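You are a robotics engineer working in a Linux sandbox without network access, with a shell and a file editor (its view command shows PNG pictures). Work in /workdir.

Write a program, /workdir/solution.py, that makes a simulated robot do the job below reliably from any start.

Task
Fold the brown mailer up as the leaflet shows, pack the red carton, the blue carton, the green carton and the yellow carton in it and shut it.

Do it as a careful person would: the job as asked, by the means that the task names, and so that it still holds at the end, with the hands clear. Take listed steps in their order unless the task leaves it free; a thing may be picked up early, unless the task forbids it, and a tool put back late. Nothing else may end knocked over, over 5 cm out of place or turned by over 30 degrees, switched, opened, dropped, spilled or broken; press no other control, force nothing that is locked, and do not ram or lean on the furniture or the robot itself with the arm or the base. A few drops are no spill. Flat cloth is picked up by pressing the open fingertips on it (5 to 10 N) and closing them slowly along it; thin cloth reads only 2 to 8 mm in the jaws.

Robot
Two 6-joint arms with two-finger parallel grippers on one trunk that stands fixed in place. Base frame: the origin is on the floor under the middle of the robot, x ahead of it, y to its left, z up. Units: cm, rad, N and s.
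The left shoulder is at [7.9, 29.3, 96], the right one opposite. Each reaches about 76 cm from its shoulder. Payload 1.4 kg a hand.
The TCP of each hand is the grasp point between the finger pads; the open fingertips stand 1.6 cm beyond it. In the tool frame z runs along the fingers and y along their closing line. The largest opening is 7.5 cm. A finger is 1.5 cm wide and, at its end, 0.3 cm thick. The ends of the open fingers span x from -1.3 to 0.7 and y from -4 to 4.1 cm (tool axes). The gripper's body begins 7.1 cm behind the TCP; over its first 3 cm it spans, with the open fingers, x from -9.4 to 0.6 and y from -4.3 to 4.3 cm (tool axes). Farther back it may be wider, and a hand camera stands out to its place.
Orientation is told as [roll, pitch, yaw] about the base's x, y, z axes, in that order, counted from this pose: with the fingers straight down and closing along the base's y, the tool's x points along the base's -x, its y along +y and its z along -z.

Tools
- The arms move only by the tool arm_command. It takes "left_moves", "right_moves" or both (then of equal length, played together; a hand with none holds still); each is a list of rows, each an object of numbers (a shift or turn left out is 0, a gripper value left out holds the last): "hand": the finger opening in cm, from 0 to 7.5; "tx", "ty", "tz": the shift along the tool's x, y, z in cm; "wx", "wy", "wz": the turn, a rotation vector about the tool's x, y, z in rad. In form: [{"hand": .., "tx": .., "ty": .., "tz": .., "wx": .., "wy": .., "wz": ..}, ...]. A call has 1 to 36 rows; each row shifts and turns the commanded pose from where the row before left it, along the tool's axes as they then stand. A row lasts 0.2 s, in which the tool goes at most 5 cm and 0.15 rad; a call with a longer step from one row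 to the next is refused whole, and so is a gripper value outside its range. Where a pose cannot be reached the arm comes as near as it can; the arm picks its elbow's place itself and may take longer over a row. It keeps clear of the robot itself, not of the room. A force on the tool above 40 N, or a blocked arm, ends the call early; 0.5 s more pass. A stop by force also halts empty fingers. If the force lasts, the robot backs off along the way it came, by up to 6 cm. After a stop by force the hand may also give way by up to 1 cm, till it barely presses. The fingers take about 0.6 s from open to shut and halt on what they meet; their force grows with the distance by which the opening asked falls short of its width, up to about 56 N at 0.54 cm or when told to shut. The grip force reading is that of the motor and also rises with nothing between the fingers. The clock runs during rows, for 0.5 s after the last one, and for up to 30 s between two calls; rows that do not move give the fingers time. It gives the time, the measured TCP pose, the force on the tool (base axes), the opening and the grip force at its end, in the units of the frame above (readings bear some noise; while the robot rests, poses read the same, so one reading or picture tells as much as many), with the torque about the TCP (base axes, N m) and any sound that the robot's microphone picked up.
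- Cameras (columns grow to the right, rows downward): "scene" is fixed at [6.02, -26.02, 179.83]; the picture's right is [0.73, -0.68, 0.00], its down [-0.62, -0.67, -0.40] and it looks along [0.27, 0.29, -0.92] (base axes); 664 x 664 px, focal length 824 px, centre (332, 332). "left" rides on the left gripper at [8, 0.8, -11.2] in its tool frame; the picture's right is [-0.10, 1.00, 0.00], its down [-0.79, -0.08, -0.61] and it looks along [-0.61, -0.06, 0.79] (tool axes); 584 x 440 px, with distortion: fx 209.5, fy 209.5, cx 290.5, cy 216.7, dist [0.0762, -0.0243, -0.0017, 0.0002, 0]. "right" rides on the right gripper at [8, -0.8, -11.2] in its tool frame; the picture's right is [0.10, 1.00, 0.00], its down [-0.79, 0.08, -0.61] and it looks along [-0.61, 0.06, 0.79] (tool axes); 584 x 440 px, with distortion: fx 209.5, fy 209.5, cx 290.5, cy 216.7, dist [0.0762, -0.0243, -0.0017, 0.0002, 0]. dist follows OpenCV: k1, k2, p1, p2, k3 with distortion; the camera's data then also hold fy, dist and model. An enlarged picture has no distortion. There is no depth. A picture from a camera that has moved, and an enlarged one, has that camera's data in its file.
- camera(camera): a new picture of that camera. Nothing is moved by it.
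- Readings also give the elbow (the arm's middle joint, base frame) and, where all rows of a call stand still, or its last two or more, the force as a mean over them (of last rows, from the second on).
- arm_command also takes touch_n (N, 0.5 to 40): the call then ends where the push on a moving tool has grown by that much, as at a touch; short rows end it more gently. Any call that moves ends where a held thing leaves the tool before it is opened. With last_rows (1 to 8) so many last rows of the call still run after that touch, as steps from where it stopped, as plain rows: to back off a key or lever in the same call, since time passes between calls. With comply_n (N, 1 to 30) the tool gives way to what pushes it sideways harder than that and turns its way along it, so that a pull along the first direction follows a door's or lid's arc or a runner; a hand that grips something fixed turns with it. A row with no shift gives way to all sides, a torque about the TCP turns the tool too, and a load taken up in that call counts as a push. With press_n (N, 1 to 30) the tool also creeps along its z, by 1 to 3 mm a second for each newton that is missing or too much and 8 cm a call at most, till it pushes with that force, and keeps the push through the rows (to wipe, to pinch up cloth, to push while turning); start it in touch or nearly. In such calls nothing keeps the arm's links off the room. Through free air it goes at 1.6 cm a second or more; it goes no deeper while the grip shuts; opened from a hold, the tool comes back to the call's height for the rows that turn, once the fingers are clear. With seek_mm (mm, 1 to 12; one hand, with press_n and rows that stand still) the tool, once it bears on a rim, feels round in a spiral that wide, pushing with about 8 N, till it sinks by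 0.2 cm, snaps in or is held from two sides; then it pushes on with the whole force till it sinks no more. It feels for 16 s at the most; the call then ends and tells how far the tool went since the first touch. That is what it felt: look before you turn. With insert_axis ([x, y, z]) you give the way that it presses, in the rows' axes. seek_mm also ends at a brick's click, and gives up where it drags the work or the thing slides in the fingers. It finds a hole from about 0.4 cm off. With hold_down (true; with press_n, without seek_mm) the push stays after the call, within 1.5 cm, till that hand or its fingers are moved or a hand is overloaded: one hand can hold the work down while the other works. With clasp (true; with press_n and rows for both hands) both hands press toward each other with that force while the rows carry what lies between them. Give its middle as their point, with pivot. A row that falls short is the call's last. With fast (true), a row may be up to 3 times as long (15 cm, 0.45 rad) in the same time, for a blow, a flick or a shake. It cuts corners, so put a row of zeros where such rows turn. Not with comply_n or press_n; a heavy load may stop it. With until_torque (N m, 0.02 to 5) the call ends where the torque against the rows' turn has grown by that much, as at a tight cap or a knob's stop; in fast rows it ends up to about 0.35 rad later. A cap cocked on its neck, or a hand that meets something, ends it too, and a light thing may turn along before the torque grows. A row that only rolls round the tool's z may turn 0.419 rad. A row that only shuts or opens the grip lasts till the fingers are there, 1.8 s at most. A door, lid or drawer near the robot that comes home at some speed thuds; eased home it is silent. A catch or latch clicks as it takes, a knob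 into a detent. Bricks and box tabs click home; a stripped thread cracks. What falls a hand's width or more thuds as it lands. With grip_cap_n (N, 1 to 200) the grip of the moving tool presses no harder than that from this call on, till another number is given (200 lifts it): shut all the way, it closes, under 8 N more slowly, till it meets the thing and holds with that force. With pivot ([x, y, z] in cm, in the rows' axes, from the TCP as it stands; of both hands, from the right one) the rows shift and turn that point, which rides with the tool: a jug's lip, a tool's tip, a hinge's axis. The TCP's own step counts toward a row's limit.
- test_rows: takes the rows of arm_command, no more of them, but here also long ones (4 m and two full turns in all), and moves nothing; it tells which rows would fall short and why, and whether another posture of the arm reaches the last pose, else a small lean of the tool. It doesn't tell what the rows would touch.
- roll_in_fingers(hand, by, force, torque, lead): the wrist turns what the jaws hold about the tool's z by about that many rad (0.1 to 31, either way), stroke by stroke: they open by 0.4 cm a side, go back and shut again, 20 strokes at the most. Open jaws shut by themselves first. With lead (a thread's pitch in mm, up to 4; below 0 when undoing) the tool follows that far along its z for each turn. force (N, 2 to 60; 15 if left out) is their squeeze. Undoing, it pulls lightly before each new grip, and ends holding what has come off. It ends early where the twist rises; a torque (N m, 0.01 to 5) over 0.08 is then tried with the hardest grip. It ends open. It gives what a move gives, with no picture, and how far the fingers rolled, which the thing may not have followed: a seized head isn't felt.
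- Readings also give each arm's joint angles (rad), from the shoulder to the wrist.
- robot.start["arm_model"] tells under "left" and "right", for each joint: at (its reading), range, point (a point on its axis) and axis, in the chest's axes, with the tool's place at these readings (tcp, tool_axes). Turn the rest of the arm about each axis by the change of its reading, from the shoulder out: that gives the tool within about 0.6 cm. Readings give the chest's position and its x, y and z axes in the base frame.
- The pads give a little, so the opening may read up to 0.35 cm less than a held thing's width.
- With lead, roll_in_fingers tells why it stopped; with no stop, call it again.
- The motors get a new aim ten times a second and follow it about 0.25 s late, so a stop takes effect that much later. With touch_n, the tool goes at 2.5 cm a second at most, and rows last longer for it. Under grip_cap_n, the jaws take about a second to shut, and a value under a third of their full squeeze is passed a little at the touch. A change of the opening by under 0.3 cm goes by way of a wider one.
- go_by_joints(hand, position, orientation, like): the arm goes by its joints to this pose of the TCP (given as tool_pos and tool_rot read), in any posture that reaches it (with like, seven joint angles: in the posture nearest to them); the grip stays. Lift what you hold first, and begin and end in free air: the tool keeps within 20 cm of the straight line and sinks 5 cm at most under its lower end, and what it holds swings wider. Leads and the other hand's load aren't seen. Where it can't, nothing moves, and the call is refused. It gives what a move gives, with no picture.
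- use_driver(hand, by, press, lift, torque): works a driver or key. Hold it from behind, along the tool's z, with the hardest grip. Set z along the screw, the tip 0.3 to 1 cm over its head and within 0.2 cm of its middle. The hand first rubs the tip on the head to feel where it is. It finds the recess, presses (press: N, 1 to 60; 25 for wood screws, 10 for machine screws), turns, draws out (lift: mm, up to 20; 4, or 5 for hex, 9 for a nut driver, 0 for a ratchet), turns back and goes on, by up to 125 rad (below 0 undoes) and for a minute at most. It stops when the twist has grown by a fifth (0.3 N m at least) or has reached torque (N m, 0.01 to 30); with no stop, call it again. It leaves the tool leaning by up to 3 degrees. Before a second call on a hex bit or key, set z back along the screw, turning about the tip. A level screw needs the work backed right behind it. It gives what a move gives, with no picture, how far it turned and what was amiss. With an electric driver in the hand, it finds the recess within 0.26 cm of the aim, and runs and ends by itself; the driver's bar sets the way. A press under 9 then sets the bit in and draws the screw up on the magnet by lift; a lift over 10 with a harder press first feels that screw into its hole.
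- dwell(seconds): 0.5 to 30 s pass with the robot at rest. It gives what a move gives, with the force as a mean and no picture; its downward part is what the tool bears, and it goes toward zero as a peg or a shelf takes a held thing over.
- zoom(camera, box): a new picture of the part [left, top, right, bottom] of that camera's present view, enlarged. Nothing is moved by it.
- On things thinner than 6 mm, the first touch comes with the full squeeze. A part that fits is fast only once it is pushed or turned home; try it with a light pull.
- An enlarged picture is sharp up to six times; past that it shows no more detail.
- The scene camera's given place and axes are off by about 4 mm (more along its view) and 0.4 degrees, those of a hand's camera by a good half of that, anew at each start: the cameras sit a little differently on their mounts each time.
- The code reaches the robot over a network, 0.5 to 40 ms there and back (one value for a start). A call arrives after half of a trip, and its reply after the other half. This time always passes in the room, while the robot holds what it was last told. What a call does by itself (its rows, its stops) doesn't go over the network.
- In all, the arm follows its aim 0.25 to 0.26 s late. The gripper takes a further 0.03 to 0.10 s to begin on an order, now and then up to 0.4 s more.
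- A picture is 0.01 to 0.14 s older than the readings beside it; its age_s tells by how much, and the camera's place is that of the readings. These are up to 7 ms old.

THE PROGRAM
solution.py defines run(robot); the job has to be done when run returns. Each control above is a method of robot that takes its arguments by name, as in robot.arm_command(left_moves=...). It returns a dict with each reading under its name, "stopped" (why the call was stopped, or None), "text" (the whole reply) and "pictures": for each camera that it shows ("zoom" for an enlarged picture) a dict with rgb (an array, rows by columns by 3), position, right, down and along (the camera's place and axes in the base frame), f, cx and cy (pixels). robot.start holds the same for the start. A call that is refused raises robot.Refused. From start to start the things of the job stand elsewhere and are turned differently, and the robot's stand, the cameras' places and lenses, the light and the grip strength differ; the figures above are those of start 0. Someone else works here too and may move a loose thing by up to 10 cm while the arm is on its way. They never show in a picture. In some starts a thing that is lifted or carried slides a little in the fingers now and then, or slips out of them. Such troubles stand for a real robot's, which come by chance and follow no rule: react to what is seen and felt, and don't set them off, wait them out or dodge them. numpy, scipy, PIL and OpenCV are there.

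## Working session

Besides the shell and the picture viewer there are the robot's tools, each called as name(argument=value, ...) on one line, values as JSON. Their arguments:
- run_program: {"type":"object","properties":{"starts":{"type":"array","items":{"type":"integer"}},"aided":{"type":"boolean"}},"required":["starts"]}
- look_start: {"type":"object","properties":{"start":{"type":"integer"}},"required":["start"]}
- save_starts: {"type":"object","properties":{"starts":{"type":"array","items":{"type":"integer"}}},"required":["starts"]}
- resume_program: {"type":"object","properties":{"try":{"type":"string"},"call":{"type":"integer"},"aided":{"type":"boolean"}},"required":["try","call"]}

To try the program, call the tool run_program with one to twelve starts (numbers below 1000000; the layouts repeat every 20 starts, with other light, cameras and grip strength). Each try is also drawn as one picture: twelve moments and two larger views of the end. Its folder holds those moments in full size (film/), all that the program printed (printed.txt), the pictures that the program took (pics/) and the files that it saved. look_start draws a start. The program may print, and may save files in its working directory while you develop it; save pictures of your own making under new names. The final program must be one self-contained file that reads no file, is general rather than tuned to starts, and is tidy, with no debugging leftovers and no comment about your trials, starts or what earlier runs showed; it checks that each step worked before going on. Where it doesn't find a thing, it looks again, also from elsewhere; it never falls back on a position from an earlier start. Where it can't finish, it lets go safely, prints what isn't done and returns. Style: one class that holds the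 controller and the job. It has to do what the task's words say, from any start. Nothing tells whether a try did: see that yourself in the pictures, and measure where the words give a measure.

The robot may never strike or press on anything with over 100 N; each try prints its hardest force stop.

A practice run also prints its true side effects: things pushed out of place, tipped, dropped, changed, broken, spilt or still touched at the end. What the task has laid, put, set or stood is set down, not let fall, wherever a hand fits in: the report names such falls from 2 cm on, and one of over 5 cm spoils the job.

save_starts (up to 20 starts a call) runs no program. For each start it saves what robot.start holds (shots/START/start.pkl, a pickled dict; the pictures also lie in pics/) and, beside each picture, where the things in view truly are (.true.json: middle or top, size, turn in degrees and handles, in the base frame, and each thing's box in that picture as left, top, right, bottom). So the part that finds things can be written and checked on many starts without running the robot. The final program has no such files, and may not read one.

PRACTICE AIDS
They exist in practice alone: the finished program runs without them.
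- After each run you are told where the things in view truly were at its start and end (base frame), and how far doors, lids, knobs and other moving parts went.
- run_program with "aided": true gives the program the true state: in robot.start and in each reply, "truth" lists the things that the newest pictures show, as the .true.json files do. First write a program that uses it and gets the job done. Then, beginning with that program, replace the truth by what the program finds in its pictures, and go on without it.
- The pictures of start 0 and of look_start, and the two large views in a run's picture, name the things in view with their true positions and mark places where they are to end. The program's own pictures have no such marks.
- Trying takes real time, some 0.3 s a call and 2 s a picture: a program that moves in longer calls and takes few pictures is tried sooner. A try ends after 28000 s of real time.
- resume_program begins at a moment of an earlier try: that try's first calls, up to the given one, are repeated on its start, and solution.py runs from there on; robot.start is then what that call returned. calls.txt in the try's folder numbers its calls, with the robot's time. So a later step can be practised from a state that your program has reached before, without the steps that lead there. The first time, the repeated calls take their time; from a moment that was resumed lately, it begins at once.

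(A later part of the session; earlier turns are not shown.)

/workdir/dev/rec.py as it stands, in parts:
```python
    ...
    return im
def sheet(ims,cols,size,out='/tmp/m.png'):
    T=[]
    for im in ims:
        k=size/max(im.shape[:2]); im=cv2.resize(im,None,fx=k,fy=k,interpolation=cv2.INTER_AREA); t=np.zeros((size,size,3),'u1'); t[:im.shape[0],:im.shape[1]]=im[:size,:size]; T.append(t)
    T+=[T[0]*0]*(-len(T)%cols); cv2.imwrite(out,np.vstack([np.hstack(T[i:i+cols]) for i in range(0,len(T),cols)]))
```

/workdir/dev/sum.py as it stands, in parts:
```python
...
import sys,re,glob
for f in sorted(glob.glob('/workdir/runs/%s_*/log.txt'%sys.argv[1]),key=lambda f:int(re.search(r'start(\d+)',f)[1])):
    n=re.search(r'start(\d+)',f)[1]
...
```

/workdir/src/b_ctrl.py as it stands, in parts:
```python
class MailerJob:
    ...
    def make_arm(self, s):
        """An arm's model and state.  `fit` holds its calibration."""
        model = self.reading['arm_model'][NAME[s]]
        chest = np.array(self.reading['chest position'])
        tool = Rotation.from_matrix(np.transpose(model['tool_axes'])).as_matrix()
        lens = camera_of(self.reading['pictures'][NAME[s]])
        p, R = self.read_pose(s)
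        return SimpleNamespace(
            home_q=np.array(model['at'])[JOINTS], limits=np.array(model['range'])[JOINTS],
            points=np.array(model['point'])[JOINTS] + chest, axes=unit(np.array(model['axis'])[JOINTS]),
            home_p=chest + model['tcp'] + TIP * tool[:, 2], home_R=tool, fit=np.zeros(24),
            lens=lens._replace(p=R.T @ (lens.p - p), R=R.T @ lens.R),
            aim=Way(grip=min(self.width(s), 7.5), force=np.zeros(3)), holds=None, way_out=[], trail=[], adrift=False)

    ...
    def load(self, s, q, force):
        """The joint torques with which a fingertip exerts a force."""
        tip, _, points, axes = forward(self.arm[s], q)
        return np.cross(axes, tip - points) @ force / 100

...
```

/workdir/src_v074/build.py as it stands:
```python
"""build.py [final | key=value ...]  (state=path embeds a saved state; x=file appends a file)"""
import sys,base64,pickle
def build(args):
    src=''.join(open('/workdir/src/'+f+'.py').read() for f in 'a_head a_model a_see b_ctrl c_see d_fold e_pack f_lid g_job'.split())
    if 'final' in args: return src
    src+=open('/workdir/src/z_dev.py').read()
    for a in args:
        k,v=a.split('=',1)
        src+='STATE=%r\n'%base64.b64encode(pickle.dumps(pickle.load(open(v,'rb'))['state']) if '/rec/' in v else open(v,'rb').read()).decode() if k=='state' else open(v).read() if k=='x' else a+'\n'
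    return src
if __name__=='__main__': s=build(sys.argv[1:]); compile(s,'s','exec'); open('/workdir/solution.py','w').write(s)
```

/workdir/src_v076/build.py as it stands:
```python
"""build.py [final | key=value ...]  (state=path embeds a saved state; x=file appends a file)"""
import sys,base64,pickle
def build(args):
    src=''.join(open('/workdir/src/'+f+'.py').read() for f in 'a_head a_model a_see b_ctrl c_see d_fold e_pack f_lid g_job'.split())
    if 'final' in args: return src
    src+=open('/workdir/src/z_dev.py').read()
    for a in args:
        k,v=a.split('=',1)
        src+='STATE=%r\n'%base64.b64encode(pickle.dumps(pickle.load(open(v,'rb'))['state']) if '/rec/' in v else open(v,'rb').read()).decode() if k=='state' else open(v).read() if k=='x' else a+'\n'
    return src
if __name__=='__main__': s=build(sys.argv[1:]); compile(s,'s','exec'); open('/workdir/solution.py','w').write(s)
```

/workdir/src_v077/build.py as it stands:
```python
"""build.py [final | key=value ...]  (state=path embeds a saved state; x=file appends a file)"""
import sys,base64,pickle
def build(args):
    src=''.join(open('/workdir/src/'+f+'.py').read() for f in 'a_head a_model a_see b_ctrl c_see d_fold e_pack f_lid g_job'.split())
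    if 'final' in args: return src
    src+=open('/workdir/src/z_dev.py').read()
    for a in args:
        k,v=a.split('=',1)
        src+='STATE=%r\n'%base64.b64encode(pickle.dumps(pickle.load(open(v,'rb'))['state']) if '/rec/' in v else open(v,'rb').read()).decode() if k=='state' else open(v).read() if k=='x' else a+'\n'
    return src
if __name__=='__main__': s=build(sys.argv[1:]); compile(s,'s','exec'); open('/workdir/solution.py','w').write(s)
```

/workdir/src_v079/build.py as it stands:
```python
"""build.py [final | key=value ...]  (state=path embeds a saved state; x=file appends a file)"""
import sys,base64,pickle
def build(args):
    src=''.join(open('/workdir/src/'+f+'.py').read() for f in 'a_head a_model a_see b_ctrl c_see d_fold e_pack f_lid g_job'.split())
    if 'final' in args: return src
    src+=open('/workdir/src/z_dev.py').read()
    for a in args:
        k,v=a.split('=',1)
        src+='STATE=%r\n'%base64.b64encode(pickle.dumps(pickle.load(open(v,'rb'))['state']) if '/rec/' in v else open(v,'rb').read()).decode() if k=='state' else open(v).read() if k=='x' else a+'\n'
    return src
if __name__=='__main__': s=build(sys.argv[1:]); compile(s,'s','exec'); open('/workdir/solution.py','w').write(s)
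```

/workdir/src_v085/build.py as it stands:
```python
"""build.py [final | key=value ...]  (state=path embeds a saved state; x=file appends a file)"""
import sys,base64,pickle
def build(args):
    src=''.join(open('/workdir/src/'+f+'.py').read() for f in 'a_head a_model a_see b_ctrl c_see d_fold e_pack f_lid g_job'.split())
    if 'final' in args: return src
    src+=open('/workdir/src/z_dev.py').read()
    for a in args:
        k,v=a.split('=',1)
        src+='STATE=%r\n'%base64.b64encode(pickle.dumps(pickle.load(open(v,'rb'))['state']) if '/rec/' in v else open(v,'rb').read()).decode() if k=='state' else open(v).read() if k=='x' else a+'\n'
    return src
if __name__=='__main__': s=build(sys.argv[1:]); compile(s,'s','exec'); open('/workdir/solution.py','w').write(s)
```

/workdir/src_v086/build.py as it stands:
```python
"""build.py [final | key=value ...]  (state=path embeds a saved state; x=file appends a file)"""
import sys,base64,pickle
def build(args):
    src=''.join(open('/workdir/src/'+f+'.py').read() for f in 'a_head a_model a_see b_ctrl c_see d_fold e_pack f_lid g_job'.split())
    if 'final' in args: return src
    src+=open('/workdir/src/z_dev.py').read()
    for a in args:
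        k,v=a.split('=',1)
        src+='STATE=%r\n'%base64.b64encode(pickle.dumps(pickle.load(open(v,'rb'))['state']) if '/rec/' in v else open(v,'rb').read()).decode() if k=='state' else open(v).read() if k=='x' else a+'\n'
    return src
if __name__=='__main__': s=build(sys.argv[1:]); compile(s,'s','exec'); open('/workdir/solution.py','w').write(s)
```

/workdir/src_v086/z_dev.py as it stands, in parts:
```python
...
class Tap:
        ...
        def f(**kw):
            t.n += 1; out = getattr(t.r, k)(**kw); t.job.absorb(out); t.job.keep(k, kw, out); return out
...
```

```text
truly, parts that move: brown mailer right inner wall turns from 90 (shut) to 0 (open) degrees: -0 at the start, -0 to 112.4 on the way, 99.4 at the end; brown mailer right wall top turns from 90 (shut) to 0 (open) degrees: -0 at the start, -0.9 to 98.4 on the way, 79.8 at the end; brown mailer right outer wall turns from 90 (shut) to 0 (open) degrees: -0 at the start, -0.3 to 90.5 on the way, 89.6 at the end; brown mailer right back ear turns from 90 (shut) to 0 (open) degrees: 0 at the start, -48.9 to 142.2 on the way, 89.5 at the end; brown mailer right front ear turns from 90 (shut) to 0 (open) degrees: -0 at the start, -30.7 to 147.1 on the way, 89.4 at the end; brown mailer right lid wing turns from 90 (shut) to 0 (open) degrees: 0 at the start, -0.6 to 161 on the way, 92.2 at the end; brown mailer back wall turns from 90 (shut) to 0 (open) degrees: -0 at the start, -0.1 to 153.7 on the way, 91.4 at the end; brown mailer front wall turns from 90 (shut) to 0 (open) degrees: 0 at the start, 0 to 149.2 on the way, 85.5 at the end
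The mailer is folded, packed and shut.

start 218: the program ran to its end; ended at 931 s after 624 calls; force stops 0; side effects: none; picture: runs/087_start218/film.png
truly, at the start (base frame, cm): brown mailer middle [33.4, -9.3, 74.1], turned -99.0 degrees; red carton middle [45.1, 9.4, 75.0], turned -80.0 degrees; brown mailer inside top [33.8, -9.4, 74.3], turned -99.0 degrees; blue carton middle [41.1, -29.3, 75.0], turned 29.0 degrees; green carton middle [53.5, 6.1, 75.0], turned 137.0 degrees; yellow carton middle [51.9, -29.0, 75.0], turned -134.0 degrees; brown mailer right inner wall middle [30.7, -26.8, 74.1], turned to -0.0 degrees (shut 90.0, open 0.0); brown mailer right back ear middle [39.4, -21.1, 74.1], turned to 0.0 degrees (shut 90.0, open 0.0); brown mailer right wall top middle [31.1, -23.8, 74.1], turned to -0.0 degrees (shut 90.0, open 0.0); brown mailer right outer wall middle [31.6, -20.8, 74.1], turned to -0.0 degrees (shut 90.0, open 0.0); brown mailer right lid wing middle [47.4, -21.4, 74.1], turned to 0.0 degrees (shut 90.0, open 0.0); brown mailer right front ear middle [24.1, -18.7, 74.1], turned to -0.0 degrees (shut 90.0, open 0.0); brown mailer back wall middle [41.3, -10.6, 74.1], turned to -0.0 degrees (shut 90.0, open 0.0); brown mailer lid middle [48.9, -11.8, 74.1], turned to -0.0 degrees (shut 90.0, open 0.0); brown mailer tuck flap middle [56.2, -12.9, 74.1], turned to -0.0 degrees (shut 90.0, open 0.0); brown mailer front wall middle [25.7, -8.1, 74.1], turned to 0.0 degrees (shut 90.0, open 0.0)
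truly, at the end (base frame, cm): brown mailer middle [37.4, -4.5, 74.1], turned -92.0 degrees; red carton middle [40.9, -1.0, 75.3], turned 87.0 degrees; brown mailer inside top [37.8, -4.5, 74.3], turned -92.0 degrees; blue carton middle [40.3, -8.1, 75.3], turned 89.0 degrees; yellow carton middle [35.6, -8.3, 75.3], turned -93.0 degrees; brown mailer left wall top middle [37.8, 4.1, 79.7], turned to 80.4 degrees (shut 90.0, open 0.0); brown mailer right wall top middle [37.1, -13.0, 79.7], turned to 80.6 degrees (shut 90.0, open 0.0); brown mailer left outer wall middle [37.8, 4.4, 76.9], turned to 89.6 degrees (shut 90.0, open 0.0); brown mailer right outer wall middle [37.1, -13.3, 76.9], turned to 89.6 degrees (shut 90.0, open 0.0); brown mailer left front ear middle [34.6, 4.2, 76.9], turned to 89.4 degrees (shut 90.0, open 0.0); brown mailer left inner wall middle [37.7, 3.7, 77.1], turned to 98.7 degrees (shut 90.0, open 0.0); brown mailer right inner wall middle [37.1, -12.6, 77.1], turned to 98.6 degrees (shut 90.0, open 0.0); brown mailer right back ear middle [40.0, -13.1, 76.7], turned to 89.5 degrees (shut 90.0, open 0.0); brown mailer left lid wing middle [37.8, 3.2, 77.4], turned to 92.5 degrees (shut 90.0, open 0.0); brown mailer left back ear middle [40.6, 3.9, 76.7], turned to 89.5 degrees (shut 90.0, open 0.0); brown mailer right front ear middle [34.0, -12.8, 76.9], turned to 89.4 degrees (shut 90.0, open 0.0)
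truly, parts that move: brown mailer right inner wall turns from 90 (shut) to 0 (open) degrees: -0 at the start, -0 to 112.2 on the way, 98.6 at the end; brown mailer right back ear turns from 90 (shut) to 0 (open) degrees: 0 at the start, -10.8 to 143.7 on the way, 89.5 at the end; brown mailer right wall top turns from 90 (shut) to 0 (open) degrees: -0 at the start, -0 to 98.7 on the way, 80.6 at the end; brown mailer right outer wall turns from 90 (shut) to 0 (open) degrees: -0 at the start, -0 to 90.5 on the way, 89.6 at the end; brown mailer right lid wing turns from 90 (shut) to 0 (open) degrees: 0 at the start, 0 to 162.7 on the way, 93.4 at the end; brown mailer right front ear turns from 90 (shut) to 0 (open) degrees: -0 at the start, -32 to 147.9 on the way, 89.4 at the end; brown mailer back wall turns from 90 (shut) to 0 (open) degrees: -0 at the start, -0 to 152 on the way, 91.4 at the end; brown mailer lid turns from 90 (shut) to 0 (open) degrees: -0 at the start, -2.6 to 91.3 on the way, 91.3 at the end
The mailer is folded, packed and shut.

start 219: the program ran to its end; ended at 993 s after 671 calls; force stops 0; side effects: none; picture: runs/087_start219/film.png
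truly, at the start (base frame, cm): brown mailer middle [29.7, -9.1, 74.1], turned -85.0 degrees; red carton middle [41.4, 10.7, 75.0], turned 49.0 degrees; brown mailer inside top [30.1, -9.0, 74.3], turned -85.0 degrees; blue carton middle [55.4, -19.9, 75.0], turned 113.0 degrees; green carton middle [52.7, 12.2, 75.0], turned -22.0 degrees; yellow carton middle [45.1, -26.6, 75.0], turned -92.0 degrees; brown mailer right wall top middle [31.1, -23.7, 74.1], turned to -0.0 degrees (shut 90.0, open 0.0); brown mailer right inner wall middle [31.4, -26.7, 74.1], turned to -0.0 degrees (shut 90.0, open 0.0); brown mailer right outer wall middle [30.8, -20.6, 74.1], turned to -0.0 degrees (shut 90.0, open 0.0); brown mailer right back ear middle [38.5, -19.0, 74.1], turned to 0.0 degrees (shut 90.0, open 0.0); brown mailer right front ear middle [23.0, -20.5, 74.1], turned to -0.0 degrees (shut 90.0, open 0.0); brown mailer right lid wing middle [46.3, -17.2, 74.1], turned to 0.0 degrees (shut 90.0, open 0.0); brown mailer back wall middle [37.6, -8.3, 74.1], turned to -0.0 degrees (shut 90.0, open 0.0); brown mailer front wall middle [21.9, -9.8, 74.1], turned to 0.0 degrees (shut 90.0, open 0.0); brown mailer lid middle [45.3, -7.6, 74.1], turned to -0.0 degrees (shut 90.0, open 0.0); brown mailer left outer wall middle [28.7, 2.5, 74.1], turned to -0.0 degrees (shut 90.0, open 0.0)
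truly, at the end (base frame, cm): brown mailer middle [37.5, -2.5, 74.1], turned -90.0 degrees; red carton middle [40.4, 0.6, 75.3], turned -91.0 degrees; brown mailer inside top [37.9, -2.5, 74.3], turned -90.0 degrees; blue carton middle [40.3, -5.9, 75.3], turned -84.0 degrees; yellow carton middle [35.8, -6.1, 75.3], turned -90.0 degrees; brown mailer left wall top middle [37.5, 6.1, 79.7], turned to 81.0 degrees (shut 90.0, open 0.0); brown mailer right wall top middle [37.4, -11.0, 79.7], turned to 80.5 degrees (shut 90.0, open 0.0); brown mailer left outer wall middle [37.5, 6.4, 76.9], turned to 89.6 degrees (shut 90.0, open 0.0); brown mailer right outer wall middle [37.4, -11.3, 76.9], turned to 89.6 degrees (shut 90.0, open 0.0); brown mailer left inner wall middle [37.5, 5.7, 77.1], turned to 98.2 degrees (shut 90.0, open 0.0); brown mailer left front ear middle [34.4, 6.1, 77.0], turned to 89.4 degrees (shut 90.0, open 0.0); brown mailer left back ear middle [40.4, 6.0, 76.7], turned to 89.5 degrees (shut 90.0, open 0.0); brown mailer left lid wing middle [37.6, 5.1, 77.4], turned to 94.2 degrees (shut 90.0, open 0.0); brown mailer right front ear middle [34.3, -10.9, 77.0], turned to 89.4 degrees (shut 90.0, open 0.0); brown mailer right inner wall middle [37.4, -10.6, 77.1], turned to 98.6 degrees (shut 90.0, open 0.0); brown mailer right back ear middle [40.3, -11.0, 76.7], turned to 89.5 degrees (shut 90.0, open 0.0)
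truly, parts that move: brown mailer right wall top turns from 90 (shut) to 0 (open) degrees: -0 at the start, -0 to 98.5 on the way, 80.5 at the end; brown mailer right inner wall turns from 90 (shut) to 0 (open) degrees: -0 at the start, -0 to 111.7 on the way, 98.6 at the end; brown mailer right outer wall turns from 90 (shut) to 0 (open) degrees: -0 at the start, -0 to 90.5 on the way, 89.6 at the end; brown mailer right back ear turns from 90 (shut) to 0 (open) degrees: 0 at the start, -12.8 to 143.9 on the way, 89.5 at the end; brown mailer right front ear turns from 90 (shut) to 0 (open) degrees: -0 at the start, -33.7 to 145.7 on the way, 89.4 at the end; brown mailer right lid wing turns from 90 (shut) to 0 (open) degrees: 0 at the start, 0 to 161.5 on the way, 92.4 at the end; brown mailer back wall turns from 90 (shut) to 0 (open) degrees: -0 at the start, -0.1 to 152.4 on the way, 91.4 at the end; brown mailer front wall turns from 90 (shut) to 0 (open) degrees: 0 at the start, 0 to 150 on the way, 84.7 at the end
The mailer is folded, packed and shut.

start 220: the program ran to its end; ended at 1069 s after 730 calls; force stops 0; side effects: none; picture: runs/087_start220/film.png
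truly, at the start (base frame, cm): brown mailer middle [23.4, 1.6, 74.1], turned -111.0 degrees; red carton middle [45.8, 15.9, 75.0], turned -175.0 degrees; brown mailer inside top [23.8, 1.4, 74.3], turned -111.0 degrees; blue carton middle [39.7, -17.5, 75.0], turned -94.0 degrees; green carton middle [49.7, 22.9, 75.0], turned 155.0 degrees; yellow carton middle [50.1, -17.6, 75.0], turned -53.0 degrees; brown mailer left wall top middle [28.7, 15.3, 74.1], turned to -0.0 degrees (shut 90.0, open 0.0); brown mailer left inner wall middle [29.8, 18.1, 74.1], turned to -0.0 degrees (shut 90.0, open 0.0); brown mailer left outer wall middle [27.6, 12.4, 74.1], turned to -0.0 degrees (shut 90.0, open 0.0); brown mailer left back ear middle [34.5, 8.8, 74.1], turned to 0.0 degrees (shut 90.0, open 0.0); brown mailer left front ear middle [20.1, 14.4, 74.1], turned to -0.0 degrees (shut 90.0, open 0.0); brown mailer right back ear middle [26.8, -11.2, 74.1], turned to 0.0 degrees (shut 90.0, open 0.0); brown mailer right lid wing middle [34.6, -13.1, 74.1], turned to 0.0 degrees (shut 90.0, open 0.0); brown mailer left lid wing middle [41.6, 4.9, 74.1], turned to 0.0 degrees (shut 90.0, open 0.0); brown mailer right outer wall middle [19.2, -9.2, 74.1], turned to -0.0 degrees (shut 90.0, open 0.0); brown mailer right wall top middle [18.1, -12.1, 74.1], turned to -0.0 degrees (shut 90.0, open 0.0)
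truly, at the end (base frame, cm): brown mailer middle [33.3, 0.9, 74.1], turned -88.0 degrees; brown mailer inside top [33.7, 0.9, 74.3], turned -88.0 degrees; blue carton middle [36.6, -2.9, 75.3], turned 91.0 degrees; yellow carton middle [31.9, -2.9, 75.3], turned -87.0 degrees; brown mailer right wall top middle [33.6, -7.6, 79.7], turned to 81.4 degrees (shut 90.0, open 0.0); brown mailer left wall top middle [33.1, 9.4, 79.7], turned to 80.8 degrees (shut 90.0, open 0.0); brown mailer right outer wall middle [33.6, -8.0, 76.9], turned to 89.5 degrees (shut 90.0, open 0.0); brown mailer left outer wall middle [33.0, 9.7, 76.9], turned to 89.6 degrees (shut 90.0, open 0.0); brown mailer right front ear middle [30.5, -7.7, 76.9], turned to 89.4 degrees (shut 90.0, open 0.0); brown mailer right inner wall middle [33.6, -7.3, 77.1], turned to 97.8 degrees (shut 90.0, open 0.0); brown mailer left back ear middle [35.9, 9.5, 76.7], turned to 89.5 degrees (shut 90.0, open 0.0); brown mailer left inner wall middle [33.1, 9.0, 77.1], turned to 98.3 degrees (shut 90.0, open 0.0); brown mailer right lid wing middle [33.6, -6.7, 77.4], turned to 93.4 degrees (shut 90.0, open 0.0); brown mailer right back ear middle [36.4, -7.5, 76.7], turned to 89.5 degrees (shut 90.0, open 0.0); brown mailer left front ear middle [30.0, 9.3, 76.9], turned to 89.4 degrees (shut 90.0, open 0.0); brown mailer left lid wing middle [33.1, 8.5, 77.4], turned to 93.1 degrees (shut 90.0, open 0.0)
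truly, parts that move: brown mailer left wall top turns from 90 (shut) to 0 (open) degrees: -0 at the start, -0.9 to 98.5 on the way, 80.8 at the end; brown mailer left inner wall turns from 90 (shut) to 0 (open) degrees: -0 at the start, -0 to 111 on the way, 98.3 at the end; brown mailer left outer wall turns from 90 (shut) to 0 (open) degrees: -0 at the start, -0.1 to 90.5 on the way, 89.6 at the end; brown mailer left back ear turns from 90 (shut) to 0 (open) degrees: 0 at the start, -43.9 to 146.5 on the way, 89.5 at the end; brown mailer left front ear turns from 90 (shut) to 0 (open) degrees: -0 at the start, -28.8 to 147.3 on the way, 89.4 at the end; brown mailer right back ear turns from 90 (shut) to 0 (open) degrees: 0 at the start, -20 to 152.3 on the way, 89.5 at the end; brown mailer right lid wing turns from 90 (shut) to 0 (open) degrees: 0 at the start, 0 to 162.9 on the way, 93.4 at the end; brown mailer left lid wing turns from 90 (shut) to 0 (open) degrees: 0 at the start, -1.1 to 162 on the way, 93.1 at the end
The mailer is folded, packed and shut.

start 233: the program ran to its end; ended at 967 s after 664 calls; force stops 0; side effects: none; picture: runs/087_start233/film.png
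truly, at the start (base frame, cm): brown mailer middle [29.3, 9.2, 74.1], turned -120.0 degrees; red carton middle [45.3, 19.9, 75.0], turned -70.0 degrees; brown mailer inside top [29.7, 9.0, 74.3], turned -120.0 degrees; blue carton middle [40.2, -19.1, 75.0], turned 75.0 degrees; green carton middle [51.7, 22.2, 75.0], turned -101.0 degrees; yellow carton middle [48.0, -14.7, 75.0], turned 172.0 degrees; brown mailer right lid wing middle [38.2, -7.0, 74.1], turned to 0.0 degrees (shut 90.0, open 0.0); brown mailer right back ear middle [30.8, -3.9, 74.1], turned to 0.0 degrees (shut 90.0, open 0.0); brown mailer right inner wall middle [20.6, -6.1, 74.1], turned to -0.0 degrees (shut 90.0, open 0.0); brown mailer right wall top middle [22.1, -3.5, 74.1], turned to -0.0 degrees (shut 90.0, open 0.0); brown mailer left outer wall middle [35.1, 19.3, 74.1], turned to -0.0 degrees (shut 90.0, open 0.0); brown mailer left wall top middle [36.6, 22.0, 74.1], turned to -0.0 degrees (shut 90.0, open 0.0); brown mailer right outer wall middle [23.6, -0.8, 74.1], turned to -0.0 degrees (shut 90.0, open 0.0); brown mailer left front ear middle [27.9, 22.4, 74.1], turned to -0.0 degrees (shut 90.0, open 0.0); brown mailer left inner wall middle [38.1, 24.6, 74.1], turned to -0.0 degrees (shut 90.0, open 0.0); brown mailer left back ear middle [41.4, 14.7, 74.1], turned to 0.0 degrees (shut 90.0, open 0.0)
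truly, at the end (base frame, cm): brown mailer middle [34.2, 7.7, 74.1], turned -88.0 degrees; red carton middle [36.6, 11.6, 75.3], turned -87.0 degrees; brown mailer inside top [34.6, 7.7, 74.3], turned -88.0 degrees; blue carton middle [37.6, 4.0, 75.3], turned 93.0 degrees; yellow carton middle [33.0, 4.3, 75.3], turned -86.0 degrees; brown mailer right wall top middle [34.6, -0.8, 79.7], turned to 80.9 degrees (shut 90.0, open 0.0); brown mailer left wall top middle [33.8, 16.2, 79.7], turned to 80.4 degrees (shut 90.0, open 0.0); brown mailer right outer wall middle [34.6, -1.2, 76.9], turned to 89.6 degrees (shut 90.0, open 0.0); brown mailer right front ear middle [31.4, -1.0, 76.9], turned to 89.4 degrees (shut 90.0, open 0.0); brown mailer left outer wall middle [33.8, 16.5, 76.9], turned to 89.6 degrees (shut 90.0, open 0.0); brown mailer right inner wall middle [34.5, -0.5, 77.1], turned to 98.2 degrees (shut 90.0, open 0.0); brown mailer right back ear middle [37.4, -0.7, 76.7], turned to 89.5 degrees (shut 90.0, open 0.0); brown mailer right lid wing middle [34.6, 0.1, 77.4], turned to 94.4 degrees (shut 90.0, open 0.0); brown mailer left back ear middle [36.7, 16.3, 76.7], turned to 89.5 degrees (shut 90.0, open 0.0); brown mailer left inner wall middle [33.9, 15.8, 77.1], turned to 98.8 degrees (shut 90.0, open 0.0); brown mailer left front ear middle [30.7, 16.0, 76.9], turned to 89.4 degrees (shut 90.0, open 0.0)
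truly, parts that move: brown mailer right lid wing turns from 90 (shut) to 0 (open) degrees: 0 at the start, 0 to 164.7 on the way, 94.4 at the end; brown mailer right back ear turns from 90 (shut) to 0 (open) degrees: 0 at the start, -21.4 to 147 on the way, 89.5 at the end; brown mailer right inner wall turns from 90 (shut) to 0 (open) degrees: -0 at the start, -0 to 110.8 on the way, 98.2 at the end; brown mailer right wall top turns from 90 (shut) to 0 (open) degrees: -0 at the start, -1 to 98.8 on the way, 80.9 at the end; brown mailer left outer wall turns from 90 (shut) to 0 (open) degrees: -0 at the start, -0.1 to 90.5 on the way, 89.6 at the end; brown mailer left wall top turns from 90 (shut) to 0 (open) degrees: -0 at the start, -1 to 98.4 on the way, 80.4 at the end; brown mailer right outer wall turns from 90 (shut) to 0 (open) degrees: -0 at the start, -0.1 to 90.5 on the way, 89.6 at the end; brown mailer left front ear turns from 90 (shut) to 0 (open) degrees: -0 at the start, -30.7 to 147.6 on the way, 89.4 at the end
The mailer is folded, packed and shut.
```

View /workdir/runs/087_start220/film.png

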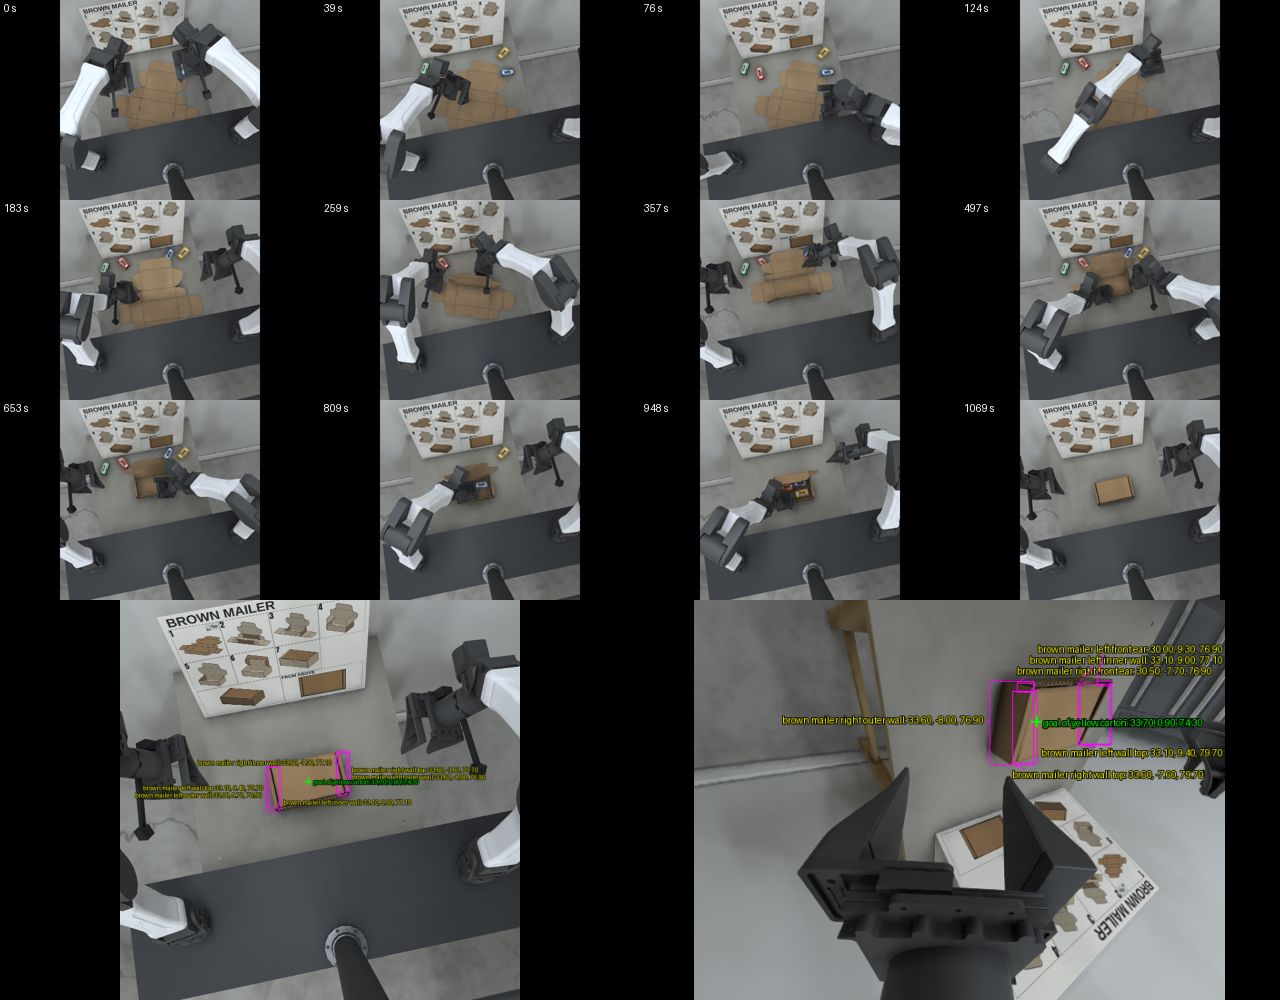

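```bash
cd /workdir && cp solution.py solution_v087.txt && ls runs/087_start220 runs/087_start220/film; ls runs/087_start220/pics | wc -l; ls runs/087_start220/pics | tail -4; sed -n '/folding the front/,/MARK 4/p' runs/086_start170/log.txt | cut -c1-150
```

```text
runs/087_start220:
calls.txt
film
film.png
pics
printed.txt
solution.py

runs/087_start220/film:
00_0s.png
01_39s.png
02_76s.png
03_124s.png
04_183s.png
05_259s.png
06_357s.png
07_497s.png
08_653s.png
09_809s.png
10_948s.png
11_1069s.png
440
787_zoom.json
787_zoom.png
788_zoom.json
788_zoom.png
-- folding the front
191 276 approach r @0.0,16.8,3.8 e-0.5,0.1,0.1 F1,-1,2 w0.00  box 36.9,2.8,0.8/0
192 278 press_down r @0.0,16.8,0.3 e-0.3,0.3,-0.1 F1,-1,28 w0.00  box 36.9,2.8,0.8/0
  look 193 36.8,3.0,0.6 | err -0.1,0.1,-0.2
195 283 approach l @-9.6,-1.5,8.3 e-0.2,0.1,0.0 F-1,2,1 w0.00  box 36.9,2.8,0.8/0
196 284 fold_front l @-9.6,-3.5,2.3 e-0.0,0.4,0.1 F-0,3,0 w0.00  box 36.9,2.8,0.8/0
197 287 fold_front l @-2.3,-3.5,3.6 e0.1,0.0,0.0 F-7,3,6 w0.00  box 37.1,2.8,-0.2/0 F=136 Rfe=-1
199 289 crease l @-1.9,-3.5,3.4 e-0.4,-0.0,0.0 F-6,1,9 w0.00  box 37.1,2.8,-0.2/0 F=141 Lfe=-8 Rfe=-8
200 291 crease l @-1.9,-3.5,3.3 e-0.2,-0.1,-0.0 F-4,-2,12 w0.00  box 37.1,2.8,-0.2/0 F=143 Lfe=-14 Rfe=-14
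201 293 crease l @-1.8,-3.5,3.2 e-0.2,-0.2,-0.1 F-4,-2,16 w0.00  box 37.1,2.8,-0.2/0 F=147 Lfe=-23 Rfe=-23
202 295 crease l @-1.6,-3.5,3.0 e-0.3,-0.1,-0.2 F-6,-3,24 w0.00  box 37.1,2.8,-0.2/0 F=151 Lfe=-34 Rfe=-34
203 297 crease l @-1.6,-3.5,2.9 e-0.2,-0.2,-0.3 F-5,-4,20 w0.00  box 37.1,2.8,-0.2/0 F=156 Lfe=-51 Rfe=-51
204 299 crease l @-1.6,-3.5,2.9 e-0.0,-0.2,-0.5 F-4,-1,10 w0.00  box 37.1,2.8,-0.2/0 F=158 Lfe=-63 Rfe=-63
205 301 crease l @-1.6,-3.5,2.9 e-0.0,-0.2,-0.4 F1,-4,5 w0.00  box 37.2,2.8,-0.2/0
206 303 fold_front l @-7.5,-3.5,4.5 e-0.2,0.3,-0.2 F2,-3,-2 w0.00  box 37.2,2.8,-0.2/0 F=93 Lfe=-33 Rfe=-33
207 304 withdraw l @-9.6,-1.5,8.3 e-0.1,-0.0,-0.1 F2,-3,-1 w0.00  box 37.2,2.8,-0.2/0
208 308 withdraw l @-0.1,24.0,14.0 e0.2,0.1,-0.2 F-2,-2,0 w7.49  box 37.2,2.8,-0.2/0
  look 209 37.0,3.0,-0.2 [F=95] | err -0.1,0.1,0.0
== MARK 4 call 210 t 308.0 box 37.2,2.8,-0.2/0 F=93 B=75 Lfe=-33 Lbe=-17 Rfe=-33 Rbe=-7
```

```bash
cd /workdir && cat > dev/ends.py <<'EOF'
"ends.py RUN : for each try, crops round the box: the moment before the last, and the last"
import sys,glob,json,re,cv2,numpy as np
T=[]
for d in sorted(glob.glob('/workdir/runs/%s_*'%sys.argv[1])):
    J=[(f,json.load(open(f))) for f in sorted(glob.glob(d+'/pics/*_zoom.json'),key=lambda f:int(re.search(r'(\d+)_zoom',f)[1]))]
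    S=[f for f,j in J if j['position'][2]>125]
    ims=[cv2.resize(cv2.imread(f[:-4]+'png'),(200,200),interpolation=cv2.INTER_AREA) for f in (S[int(sys.argv[2]) if sys.argv[2:] else -5],S[-1])]
    cv2.putText(ims[0],d.split('start')[1],(3,16),0,.6,(0,255,255),2); T.append(np.vstack(ims))
T+=[T[0]*0]*(-len(T)%6); cv2.imwrite('/tmp/m.png',np.vstack([np.hstack(T[i:i+6]) for i in range(0,len(T),6)]))
EOF
python3 dev/ends.py 087; python3 src/build.py TRUTH=False GUARD=False LAST=4
```

```text
(no output)
```

View /tmp/m.png

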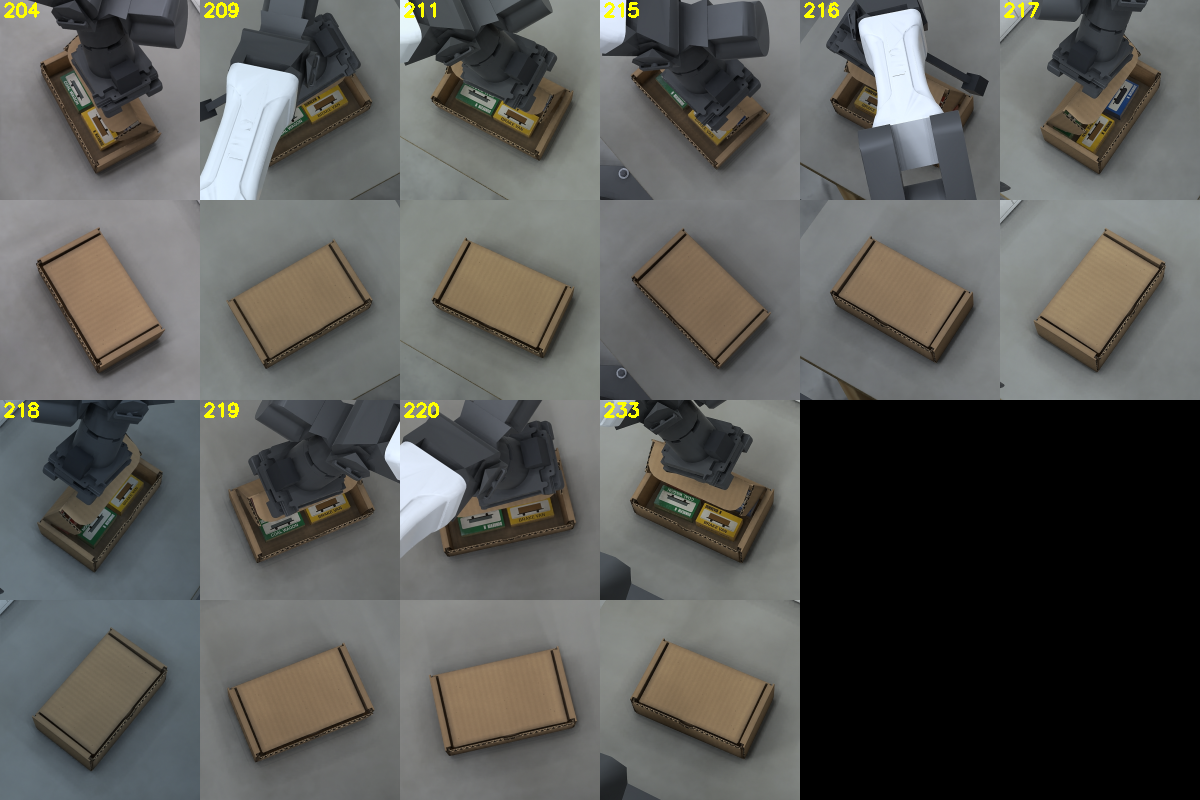

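run_program(starts=[211], aided=true)

```text
start 211: the program ran to its end; ended at 320 s after 219 calls; force stops 0; side effects: none; picture: runs/088_start211/film.png
truly, at the start (base frame, cm): brown mailer middle [43.8, 0.8, 74.1], turned -76.0 degrees; red carton middle [52.0, 22.7, 75.0], turned -72.0 degrees; brown mailer inside top [44.1, 0.9, 74.3], turned -76.0 degrees; blue carton middle [36.7, -21.5, 75.0], turned -22.0 degrees; green carton middle [61.3, 21.0, 75.0], turned -130.0 degrees; yellow carton middle [59.0, -12.7, 75.0], turned -166.0 degrees; brown mailer left inner wall middle [39.5, 18.0, 74.1], turned to -0.0 degrees (shut 90.0, open 0.0); brown mailer right front ear middle [38.8, -11.5, 74.1], turned to -0.0 degrees (shut 90.0, open 0.0); brown mailer left wall top middle [40.2, 15.1, 74.1], turned to -0.0 degrees (shut 90.0, open 0.0); brown mailer front wall middle [36.1, -1.1, 74.1], turned to 0.0 degrees (shut 90.0, open 0.0); brown mailer left outer wall middle [41.0, 12.1, 74.1], turned to -0.0 degrees (shut 90.0, open 0.0); brown mailer left front ear middle [33.6, 9.3, 74.1], turned to -0.0 degrees (shut 90.0, open 0.0); brown mailer right outer wall middle [46.5, -10.5, 74.1], turned to -0.0 degrees (shut 90.0, open 0.0); brown mailer left back ear middle [48.7, 13.1, 74.1], turned to 0.0 degrees (shut 90.0, open 0.0); brown mailer right wall top middle [47.3, -13.5, 74.1], turned to -0.0 degrees (shut 90.0, open 0.0); brown mailer right inner wall middle [48.0, -16.4, 74.1], turned to -0.0 degrees (shut 90.0, open 0.0)
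truly, at the end (base frame, cm): brown mailer middle [39.6, 4.1, 74.2], turned -91.0 degrees; red carton middle [52.0, 22.7, 75.0], turned -72.0 degrees; brown mailer inside top [40.0, 4.1, 74.3], turned -91.0 degrees; blue carton middle [36.7, -21.5, 75.0], turned -22.0 degrees; green carton middle [61.3, 21.0, 75.0], turned -130.0 degrees; yellow carton middle [61.8, -11.0, 75.0], turned -154.0 degrees; brown mailer left inner wall middle [40.0, 21.8, 74.3], turned to 1.0 degrees (shut 90.0, open 0.0); brown mailer right inner wall middle [39.2, -13.6, 74.2], turned to 0.8 degrees (shut 90.0, open 0.0); brown mailer right lid wing middle [47.3, -5.8, 84.3], turned to -0.6 degrees (shut 90.0, open 0.0); brown mailer left wall top middle [39.9, 18.8, 74.2], turned to 1.0 degrees (shut 90.0, open 0.0); brown mailer left lid wing middle [47.8, 13.6, 84.3], turned to 0.2 degrees (shut 90.0, open 0.0); brown mailer right wall top middle [39.3, -10.6, 74.2], turned to -0.8 degrees (shut 90.0, open 0.0); brown mailer left front ear middle [33.5, 14.3, 76.9], turned to -43.9 degrees (shut 90.0, open 0.0); brown mailer left outer wall middle [39.9, 15.7, 74.1], turned to 0.0 degrees (shut 90.0, open 0.0); brown mailer left back ear middle [45.9, 14.7, 76.6], turned to -5.9 degrees (shut 90.0, open 0.0); brown mailer right back ear middle [45.8, -6.7, 76.5], turned to -16.3 degrees (shut 90.0, open 0.0)
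truly, parts that move: brown mailer left inner wall turns from 90 (shut) to 0 (open) degrees: -0 at the start, -0 to 1.2 on the way, 1 at the end; brown mailer right front ear turns from 90 (shut) to 0 (open) degrees: -0 at the start, -78.5 to 1.4 on the way, -43.9 at the end; brown mailer left wall top turns from 90 (shut) to 0 (open) degrees: -0 at the start, -0 to 1.2 on the way, 1 at the end; brown mailer front wall turns from 90 (shut) to 0 (open) degrees: 0 at the start, 0 to 163 on the way, 96.8 at the end; brown mailer left outer wall turns from 90 (shut) to 0 (open) degrees: -0 at the start, -0 to 1.3 on the way, 0 at the end; brown mailer left front ear turns from 90 (shut) to 0 (open) degrees: -0 at the start, -78.5 to 1.4 on the way, -43.9 at the end; brown mailer right outer wall turns from 90 (shut) to 0 (open) degrees: -0 at the start, -0.2 to 2.7 on the way, 0.1 at the end; brown mailer left back ear turns from 90 (shut) to 0 (open) degrees: 0 at the start, -11.3 to 59.6 on the way, -5.9 at the end
```

```bash
cd /workdir && sed -n '/folding the front/,/MARK 4/p' runs/088_start211/log.txt | cut -c1-150; grep CAL runs/088_start211/log.txt runs/086_start170/log.txt | cut -c1-220
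```

```text
-- folding the front
173 238 approach r @-0.0,16.8,3.8 e-0.6,0.2,0.2 F0,-0,1 w0.01  box 38.7,4.1,0.3/0
174 241 press_down r @-0.0,16.8,0.3 e-0.6,0.2,0.0 F1,1,30 w0.01  box 38.7,4.1,0.3/0
  look 175 38.8,4.1,0.2 | err 0.0,0.0,-0.0
177 245 approach l @-9.5,-1.5,8.4 e-0.3,-0.0,-0.2 F-1,2,-0 w0.00  box 38.7,4.1,0.3/0
178 246 fold_front l @-9.5,-3.5,2.4 e-0.2,0.2,-0.1 F-1,4,2 w0.00  box 38.7,4.1,0.3/0
179 249 fold_front l @-2.3,-3.5,3.6 e-0.3,0.2,-0.2 F-6,2,3 w0.00  box 39.3,4.1,-1.7/0 F=132
181 251 crease l @-1.9,-3.5,3.4 e-1.0,0.1,-0.1 F-6,0,8 w0.00  box 39.3,4.1,-1.7/0 F=138 Lfe=-4 Rfe=-4
182 253 crease l @-2.1,-3.5,3.6 e-0.8,-0.0,-0.3 F-1,-2,9 w0.00  box 39.3,4.1,-1.7/0 Lfe=-6 Rfe=-6
183 255 crease l @-2.2,-3.5,3.6 e-1.1,0.2,-0.7 F-3,-2,10 w0.00  box 39.3,4.1,-1.7/0
184 257 crease l @-2.2,-3.5,3.7 e-1.5,0.6,-1.0 F-3,-3,13 w0.00  box 39.3,4.1,-1.7/0 F=140 Lfe=-9 Rfe=-9
185 259 crease l @-2.3,-3.5,3.8 e-2.9,3.1,-2.0 F-3,-1,2 w0.00  box 39.4,4.1,-1.7/0 F=102 Lfe=-1 Rfe=-1
folding the front: something is in the way of the hand
186 261 withdraw l @-2.3,-3.5,3.8 e-2.4,1.9,-1.1 F-4,1,-2 w0.00  box 39.4,4.1,-1.7/0 F=108
187 262 withdraw l @-2.3,-3.5,3.8 e-2.2,1.6,-0.9 F-2,1,-2 w0.00  box 39.5,4.1,-1.7/0 F=112
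189 271 withdraw l @-0.6,24.0,14.0 e0.1,0.2,-0.3 F-3,-1,-0 w7.45  box 39.5,4.1,-1.7/0 F=82
190 272 withdraw r @-0.2,16.8,0.3 e-0.2,0.0,0.1 F3,0,8 w0.01  box 39.5,4.1,-1.7/0
191 274 withdraw r @-0.0,16.8,3.8 e0.1,0.1,-0.1 F2,-1,-3 w0.01  box 39.5,4.1,-1.7/0
192 275 withdraw r @0.6,24.0,14.0 e0.0,0.2,-0.2 F-5,-0,0 w7.52  box 39.5,4.1,-1.7/0
  look 193 39.4,4.1,-1.8 [F=83] | err -0.1,0.0,-0.1
196 279 approach r @0.0,16.8,3.8 e-0.6,0.3,0.0 F-0,0,0 w0.00  box 39.5,4.1,-1.7/0
197 282 press_down r @0.0,16.8,0.3 e-0.5,0.2,-0.0 F-1,-0,30 w0.00  box 39.5,4.1,-1.7/0
  look 198 39.5,4.1,-1.9 | err -0.0,0.0,-0.2
200 286 approach l @-7.5,-1.5,10.4 e-0.2,0.0,-0.3 F-1,2,0 w0.01  box 39.5,4.1,-1.7/0
201 288 fold_front l @-7.5,-3.5,4.4 e-0.3,0.3,-0.3 F1,0,2 w0.01  box 39.5,4.1,-1.7/0
202 290 fold_front l @-2.3,-3.5,3.6 e0.0,0.0,0.1 F-7,2,7 w0.01  box 39.5,4.1,-1.7/0 F=138
204 292 crease l @-1.9,-3.5,3.4 e-0.2,0.0,0.1 F-6,1,11 w0.01  box 39.5,4.1,-1.7/0 F=143 Lfe=-13 Rfe=-13
205 294 crease l @-1.8,-3.5,3.2 e-0.1,-0.1,-0.0 F-5,0,16 w0.01  box 39.5,4.1,-1.7/0 F=147 Lfe=-22 Rfe=-22
206 296 crease l @-1.6,-3.5,3.0 e-0.0,-0.2,-0.0 F-5,-1,23 w0.01  box 39.5,4.1,-1.7/0 F=151 Lfe=-34 Rfe=-34
207 298 crease l @-1.5,-3.5,2.7 e-0.1,-0.1,-0.3 F-5,-2,23 w0.01  box 39.5,4.1,-1.7/0 F=158 Lfe=-57 Rfe=-57
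208 300 crease l @-1.3,-3.5,2.3 e-0.3,-0.0,-0.4 F-5,-3,26 w0.01  box 39.5,4.1,-1.7/0 F=163 Lfe=-78 Rfe=-78
209 302 crease l @-1.3,-3.5,2.3 e-0.0,-0.2,-0.2 F-5,-3,21 w0.01  box 39.5,4.1,-1.7/0
210 304 crease l @-1.3,-3.5,2.3 e-0.1,-0.2,-0.1 F-4,-0,17 w0.01  box 39.5,4.1,-1.7/0
211 306 crease l @-1.3,-3.5,2.3 e-0.1,-0.1,-0.1 F-2,-2,14 w0.01  box 39.5,4.1,-1.7/0
212 308 fold_front l @-7.5,-3.5,4.5 e-0.4,0.4,-0.3 F2,-3,-2 w0.01  box 39.5,4.1,-1.7/0 F=97 Lfe=-44 Rfe=-44
213 310 withdraw l @-7.5,-1.5,10.4 e0.1,-0.1,-0.1 F-0,-1,-2 w0.01  box 39.5,4.1,-1.7/0
214 314 withdraw l @-0.8,24.0,14.0 e0.1,0.2,-0.3 F-3,-2,-0 w7.49  box 39.5,4.1,-1.7/0
  look 215 39.5,4.1,-1.9 [F=99] | err -0.1,0.0,-0.2 F+2
== MARK 4 call 216 t 313.6 box 39.5,4.1,-1.7/0 F=97 B=75 Lfe=-44 Lbe=-6 Rfe=-44 Rbe=-16
runs/088_start211/log.txt:  CAL left 15 rms 0.18,0.11,0.15,0.17,0.33,0.12 fit -0.7,0.6,-1.7,6.2,-1.0,1.0,-0.0,-0.0,0.0,0.0,-0.3,0.0,1.3,0.4,-0.1,0.2,0.1,-0.8,0.2,-0.2,0.5,0.1,-0.0,0.0
runs/088_start211/log.txt:  CAL right 14 rms 0.04,0.08,0.05,0.11,0.13,0.13 fit 0.1,0.4,-0.1,-2.3,0.6,3.1,-0.0,-0.0,-0.0,-0.0,-0.2,-0.0,-1.4,-0.3,0.5,-0.2,-0.2,-0.5,-0.1,-0.2,0.6,0.0,-0.2,0.1
runs/086_start170/log.txt:  CAL left 14 rms 0.15,0.08,0.11,0.11,0.30,0.12 fit -0.9,1.0,0.4,4.5,-0.5,-0.6,-0.0,-0.0,-0.1,0.0,-0.4,0.0,1.1,0.5,0.4,0.4,-0.6,-0.8,-0.0,0.0,0.4,-0.3,0.3,0.0
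runs/086_start170/log.txt:  CAL right 13 rms 0.06,0.08,0.06,0.09,0.11,0.13 fit 0.5,-0.1,-0.2,-2.6,-0.6,0.4,0.0,-0.0,-0.0,-0.0,-0.0,0.0,-0.9,-0.2,0.2,-0.1,-0.6,-0.3,-0.1,0.0,-0.0,0.1,0.1,0.0
```

```bash
cd /workdir && python3 - <<'EOF'
import glob,re,numpy as np
np.set_printoptions(precision=2,suppress=True,linewidth=200)
for side in('left','right'):
    F=[];R=[];N=[]
    for f in sorted(glob.glob('runs/07[89]_*/log.txt')+glob.glob('runs/08[568]_*/log.txt')):
        for l in open(f):
            if l.startswith('  CAL '+side):
                w=l.split(); R.append(list(map(float,w[4].split(',')))); F.append(list(map(float,w[6].split(',')))); N.append(f[5:-8])
    F=np.array(F);R=np.array(R); print(side,len(F)); print(F.mean(0)); print(F.std(0)); print(np.median(R,0)); print([(N[i],R[i].max()) for i in np.argsort(-R.max(1))[:7]])
EOF
cat dev/evc.py | head -30
```

```text
left 48
[-0.05  0.25  0.1   0.81  0.16 -0.23  0.   -0.   -0.02 -0.04 -0.08  0.    0.31  0.11  0.29  0.17 -0.71 -0.21 -0.08 -0.05  0.28 -0.06  0.07  0.  ]
[0.53 0.51 0.55 2.19 1.3  2.55 0.   0.01 0.05 0.1  0.13 0.   0.72 0.51 0.27 0.14 0.34 0.34 0.18 0.15 0.19 0.15 0.14 0.05]
[0.05 0.05 0.05 0.1  0.11 0.14]
[('088_start211', np.float64(0.33)), ('086_start170', np.float64(0.3)), ('078_start30', np.float64(0.25)), ('086_start174', np.float64(0.24)), ('079_start41', np.float64(0.2)), ('085_start91', np.float64(0.19)), ('085_start124', np.float64(0.19))]
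right 48
[ 0.   -0.01  0.1  -0.44 -0.14 -0.15  0.   -0.    0.01 -0.08 -0.01  0.   -0.11 -0.05  0.28 -0.2  -0.61 -0.03 -0.   -0.01  0.2   0.04  0.06 -0.  ]
[0.46 0.45 0.44 2.3  1.27 2.02 0.   0.01 0.05 0.11 0.12 0.   0.96 0.41 0.21 0.18 0.27 0.4  0.19 0.16 0.2  0.13 0.12 0.05]
[0.05 0.05 0.04 0.09 0.1  0.13]
[('079_start40', np.float64(0.19)), ('079_start48', np.float64(0.18)), ('085_start80', np.float64(0.18)), ('085_start124', np.float64(0.17)), ('085_start40', np.float64(0.17)), ('085_start138', np.float64(0.16)), ('086_start160', np.float64(0.16))]
from rec import *
from multiprocessing import Pool
F=[f for p in sys.argv[1].split(',') for f in sorted(glob.glob('/workdir/runs/%s*/rec/*.pkl'%p))]
def one(f):
    d=raw(f); who=d['state'].get('why',{}).get('who',[]); out=[]
    if 'find_blank' in who and d['n']<9:
        j,v=load(d); j.box=d['T']['box']; j.note_table(); j.find_leaflet(v); return [('leaf',f[14:24],j.leaflet)]
    if 'see_carton' not in who: return []
    j,v=load(d); c0=min(d['T']['cartons'],key=lambda c:np.linalg.norm(project(v.camera,vec(*d['T']['cartons'][c]['centre']))-v.camera.size/2)); t=d['T']['cartons'][c0]
    m,b=fit_carton(v,c0,j.carton_area()); e=np.r_[b.pose[:2]-t['centre'][:2],(b.pose[2]-t['yaw']+90)%180-90] if b else np.full(3,9.)
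    return [(f[14:24],d['n'],j.why['eye'],c0,m,e,j.is_packed(Block(vec(*t['centre'][:2],0),CARTON)),'pick' in who)]
if __name__=='__main__':
    R=sum(Pool(2).map(one,F),[]); print([(r[1][9:],round(float(r[2]),1)) for r in R if r[0]=='leaf']); R=[r for r in R if r[0]!='leaf']
    for r in R:
        if r[7] and r[4]>.07 or not r[6] and (r[4]<.2 and np.abs(r[5]*[1,1,.15]).max()>.6): print(*r[:4],'%.2f'%r[4],fm(r[5]),'pick'*r[7])
    print(len(R),sum(r[7] for r in R))
```

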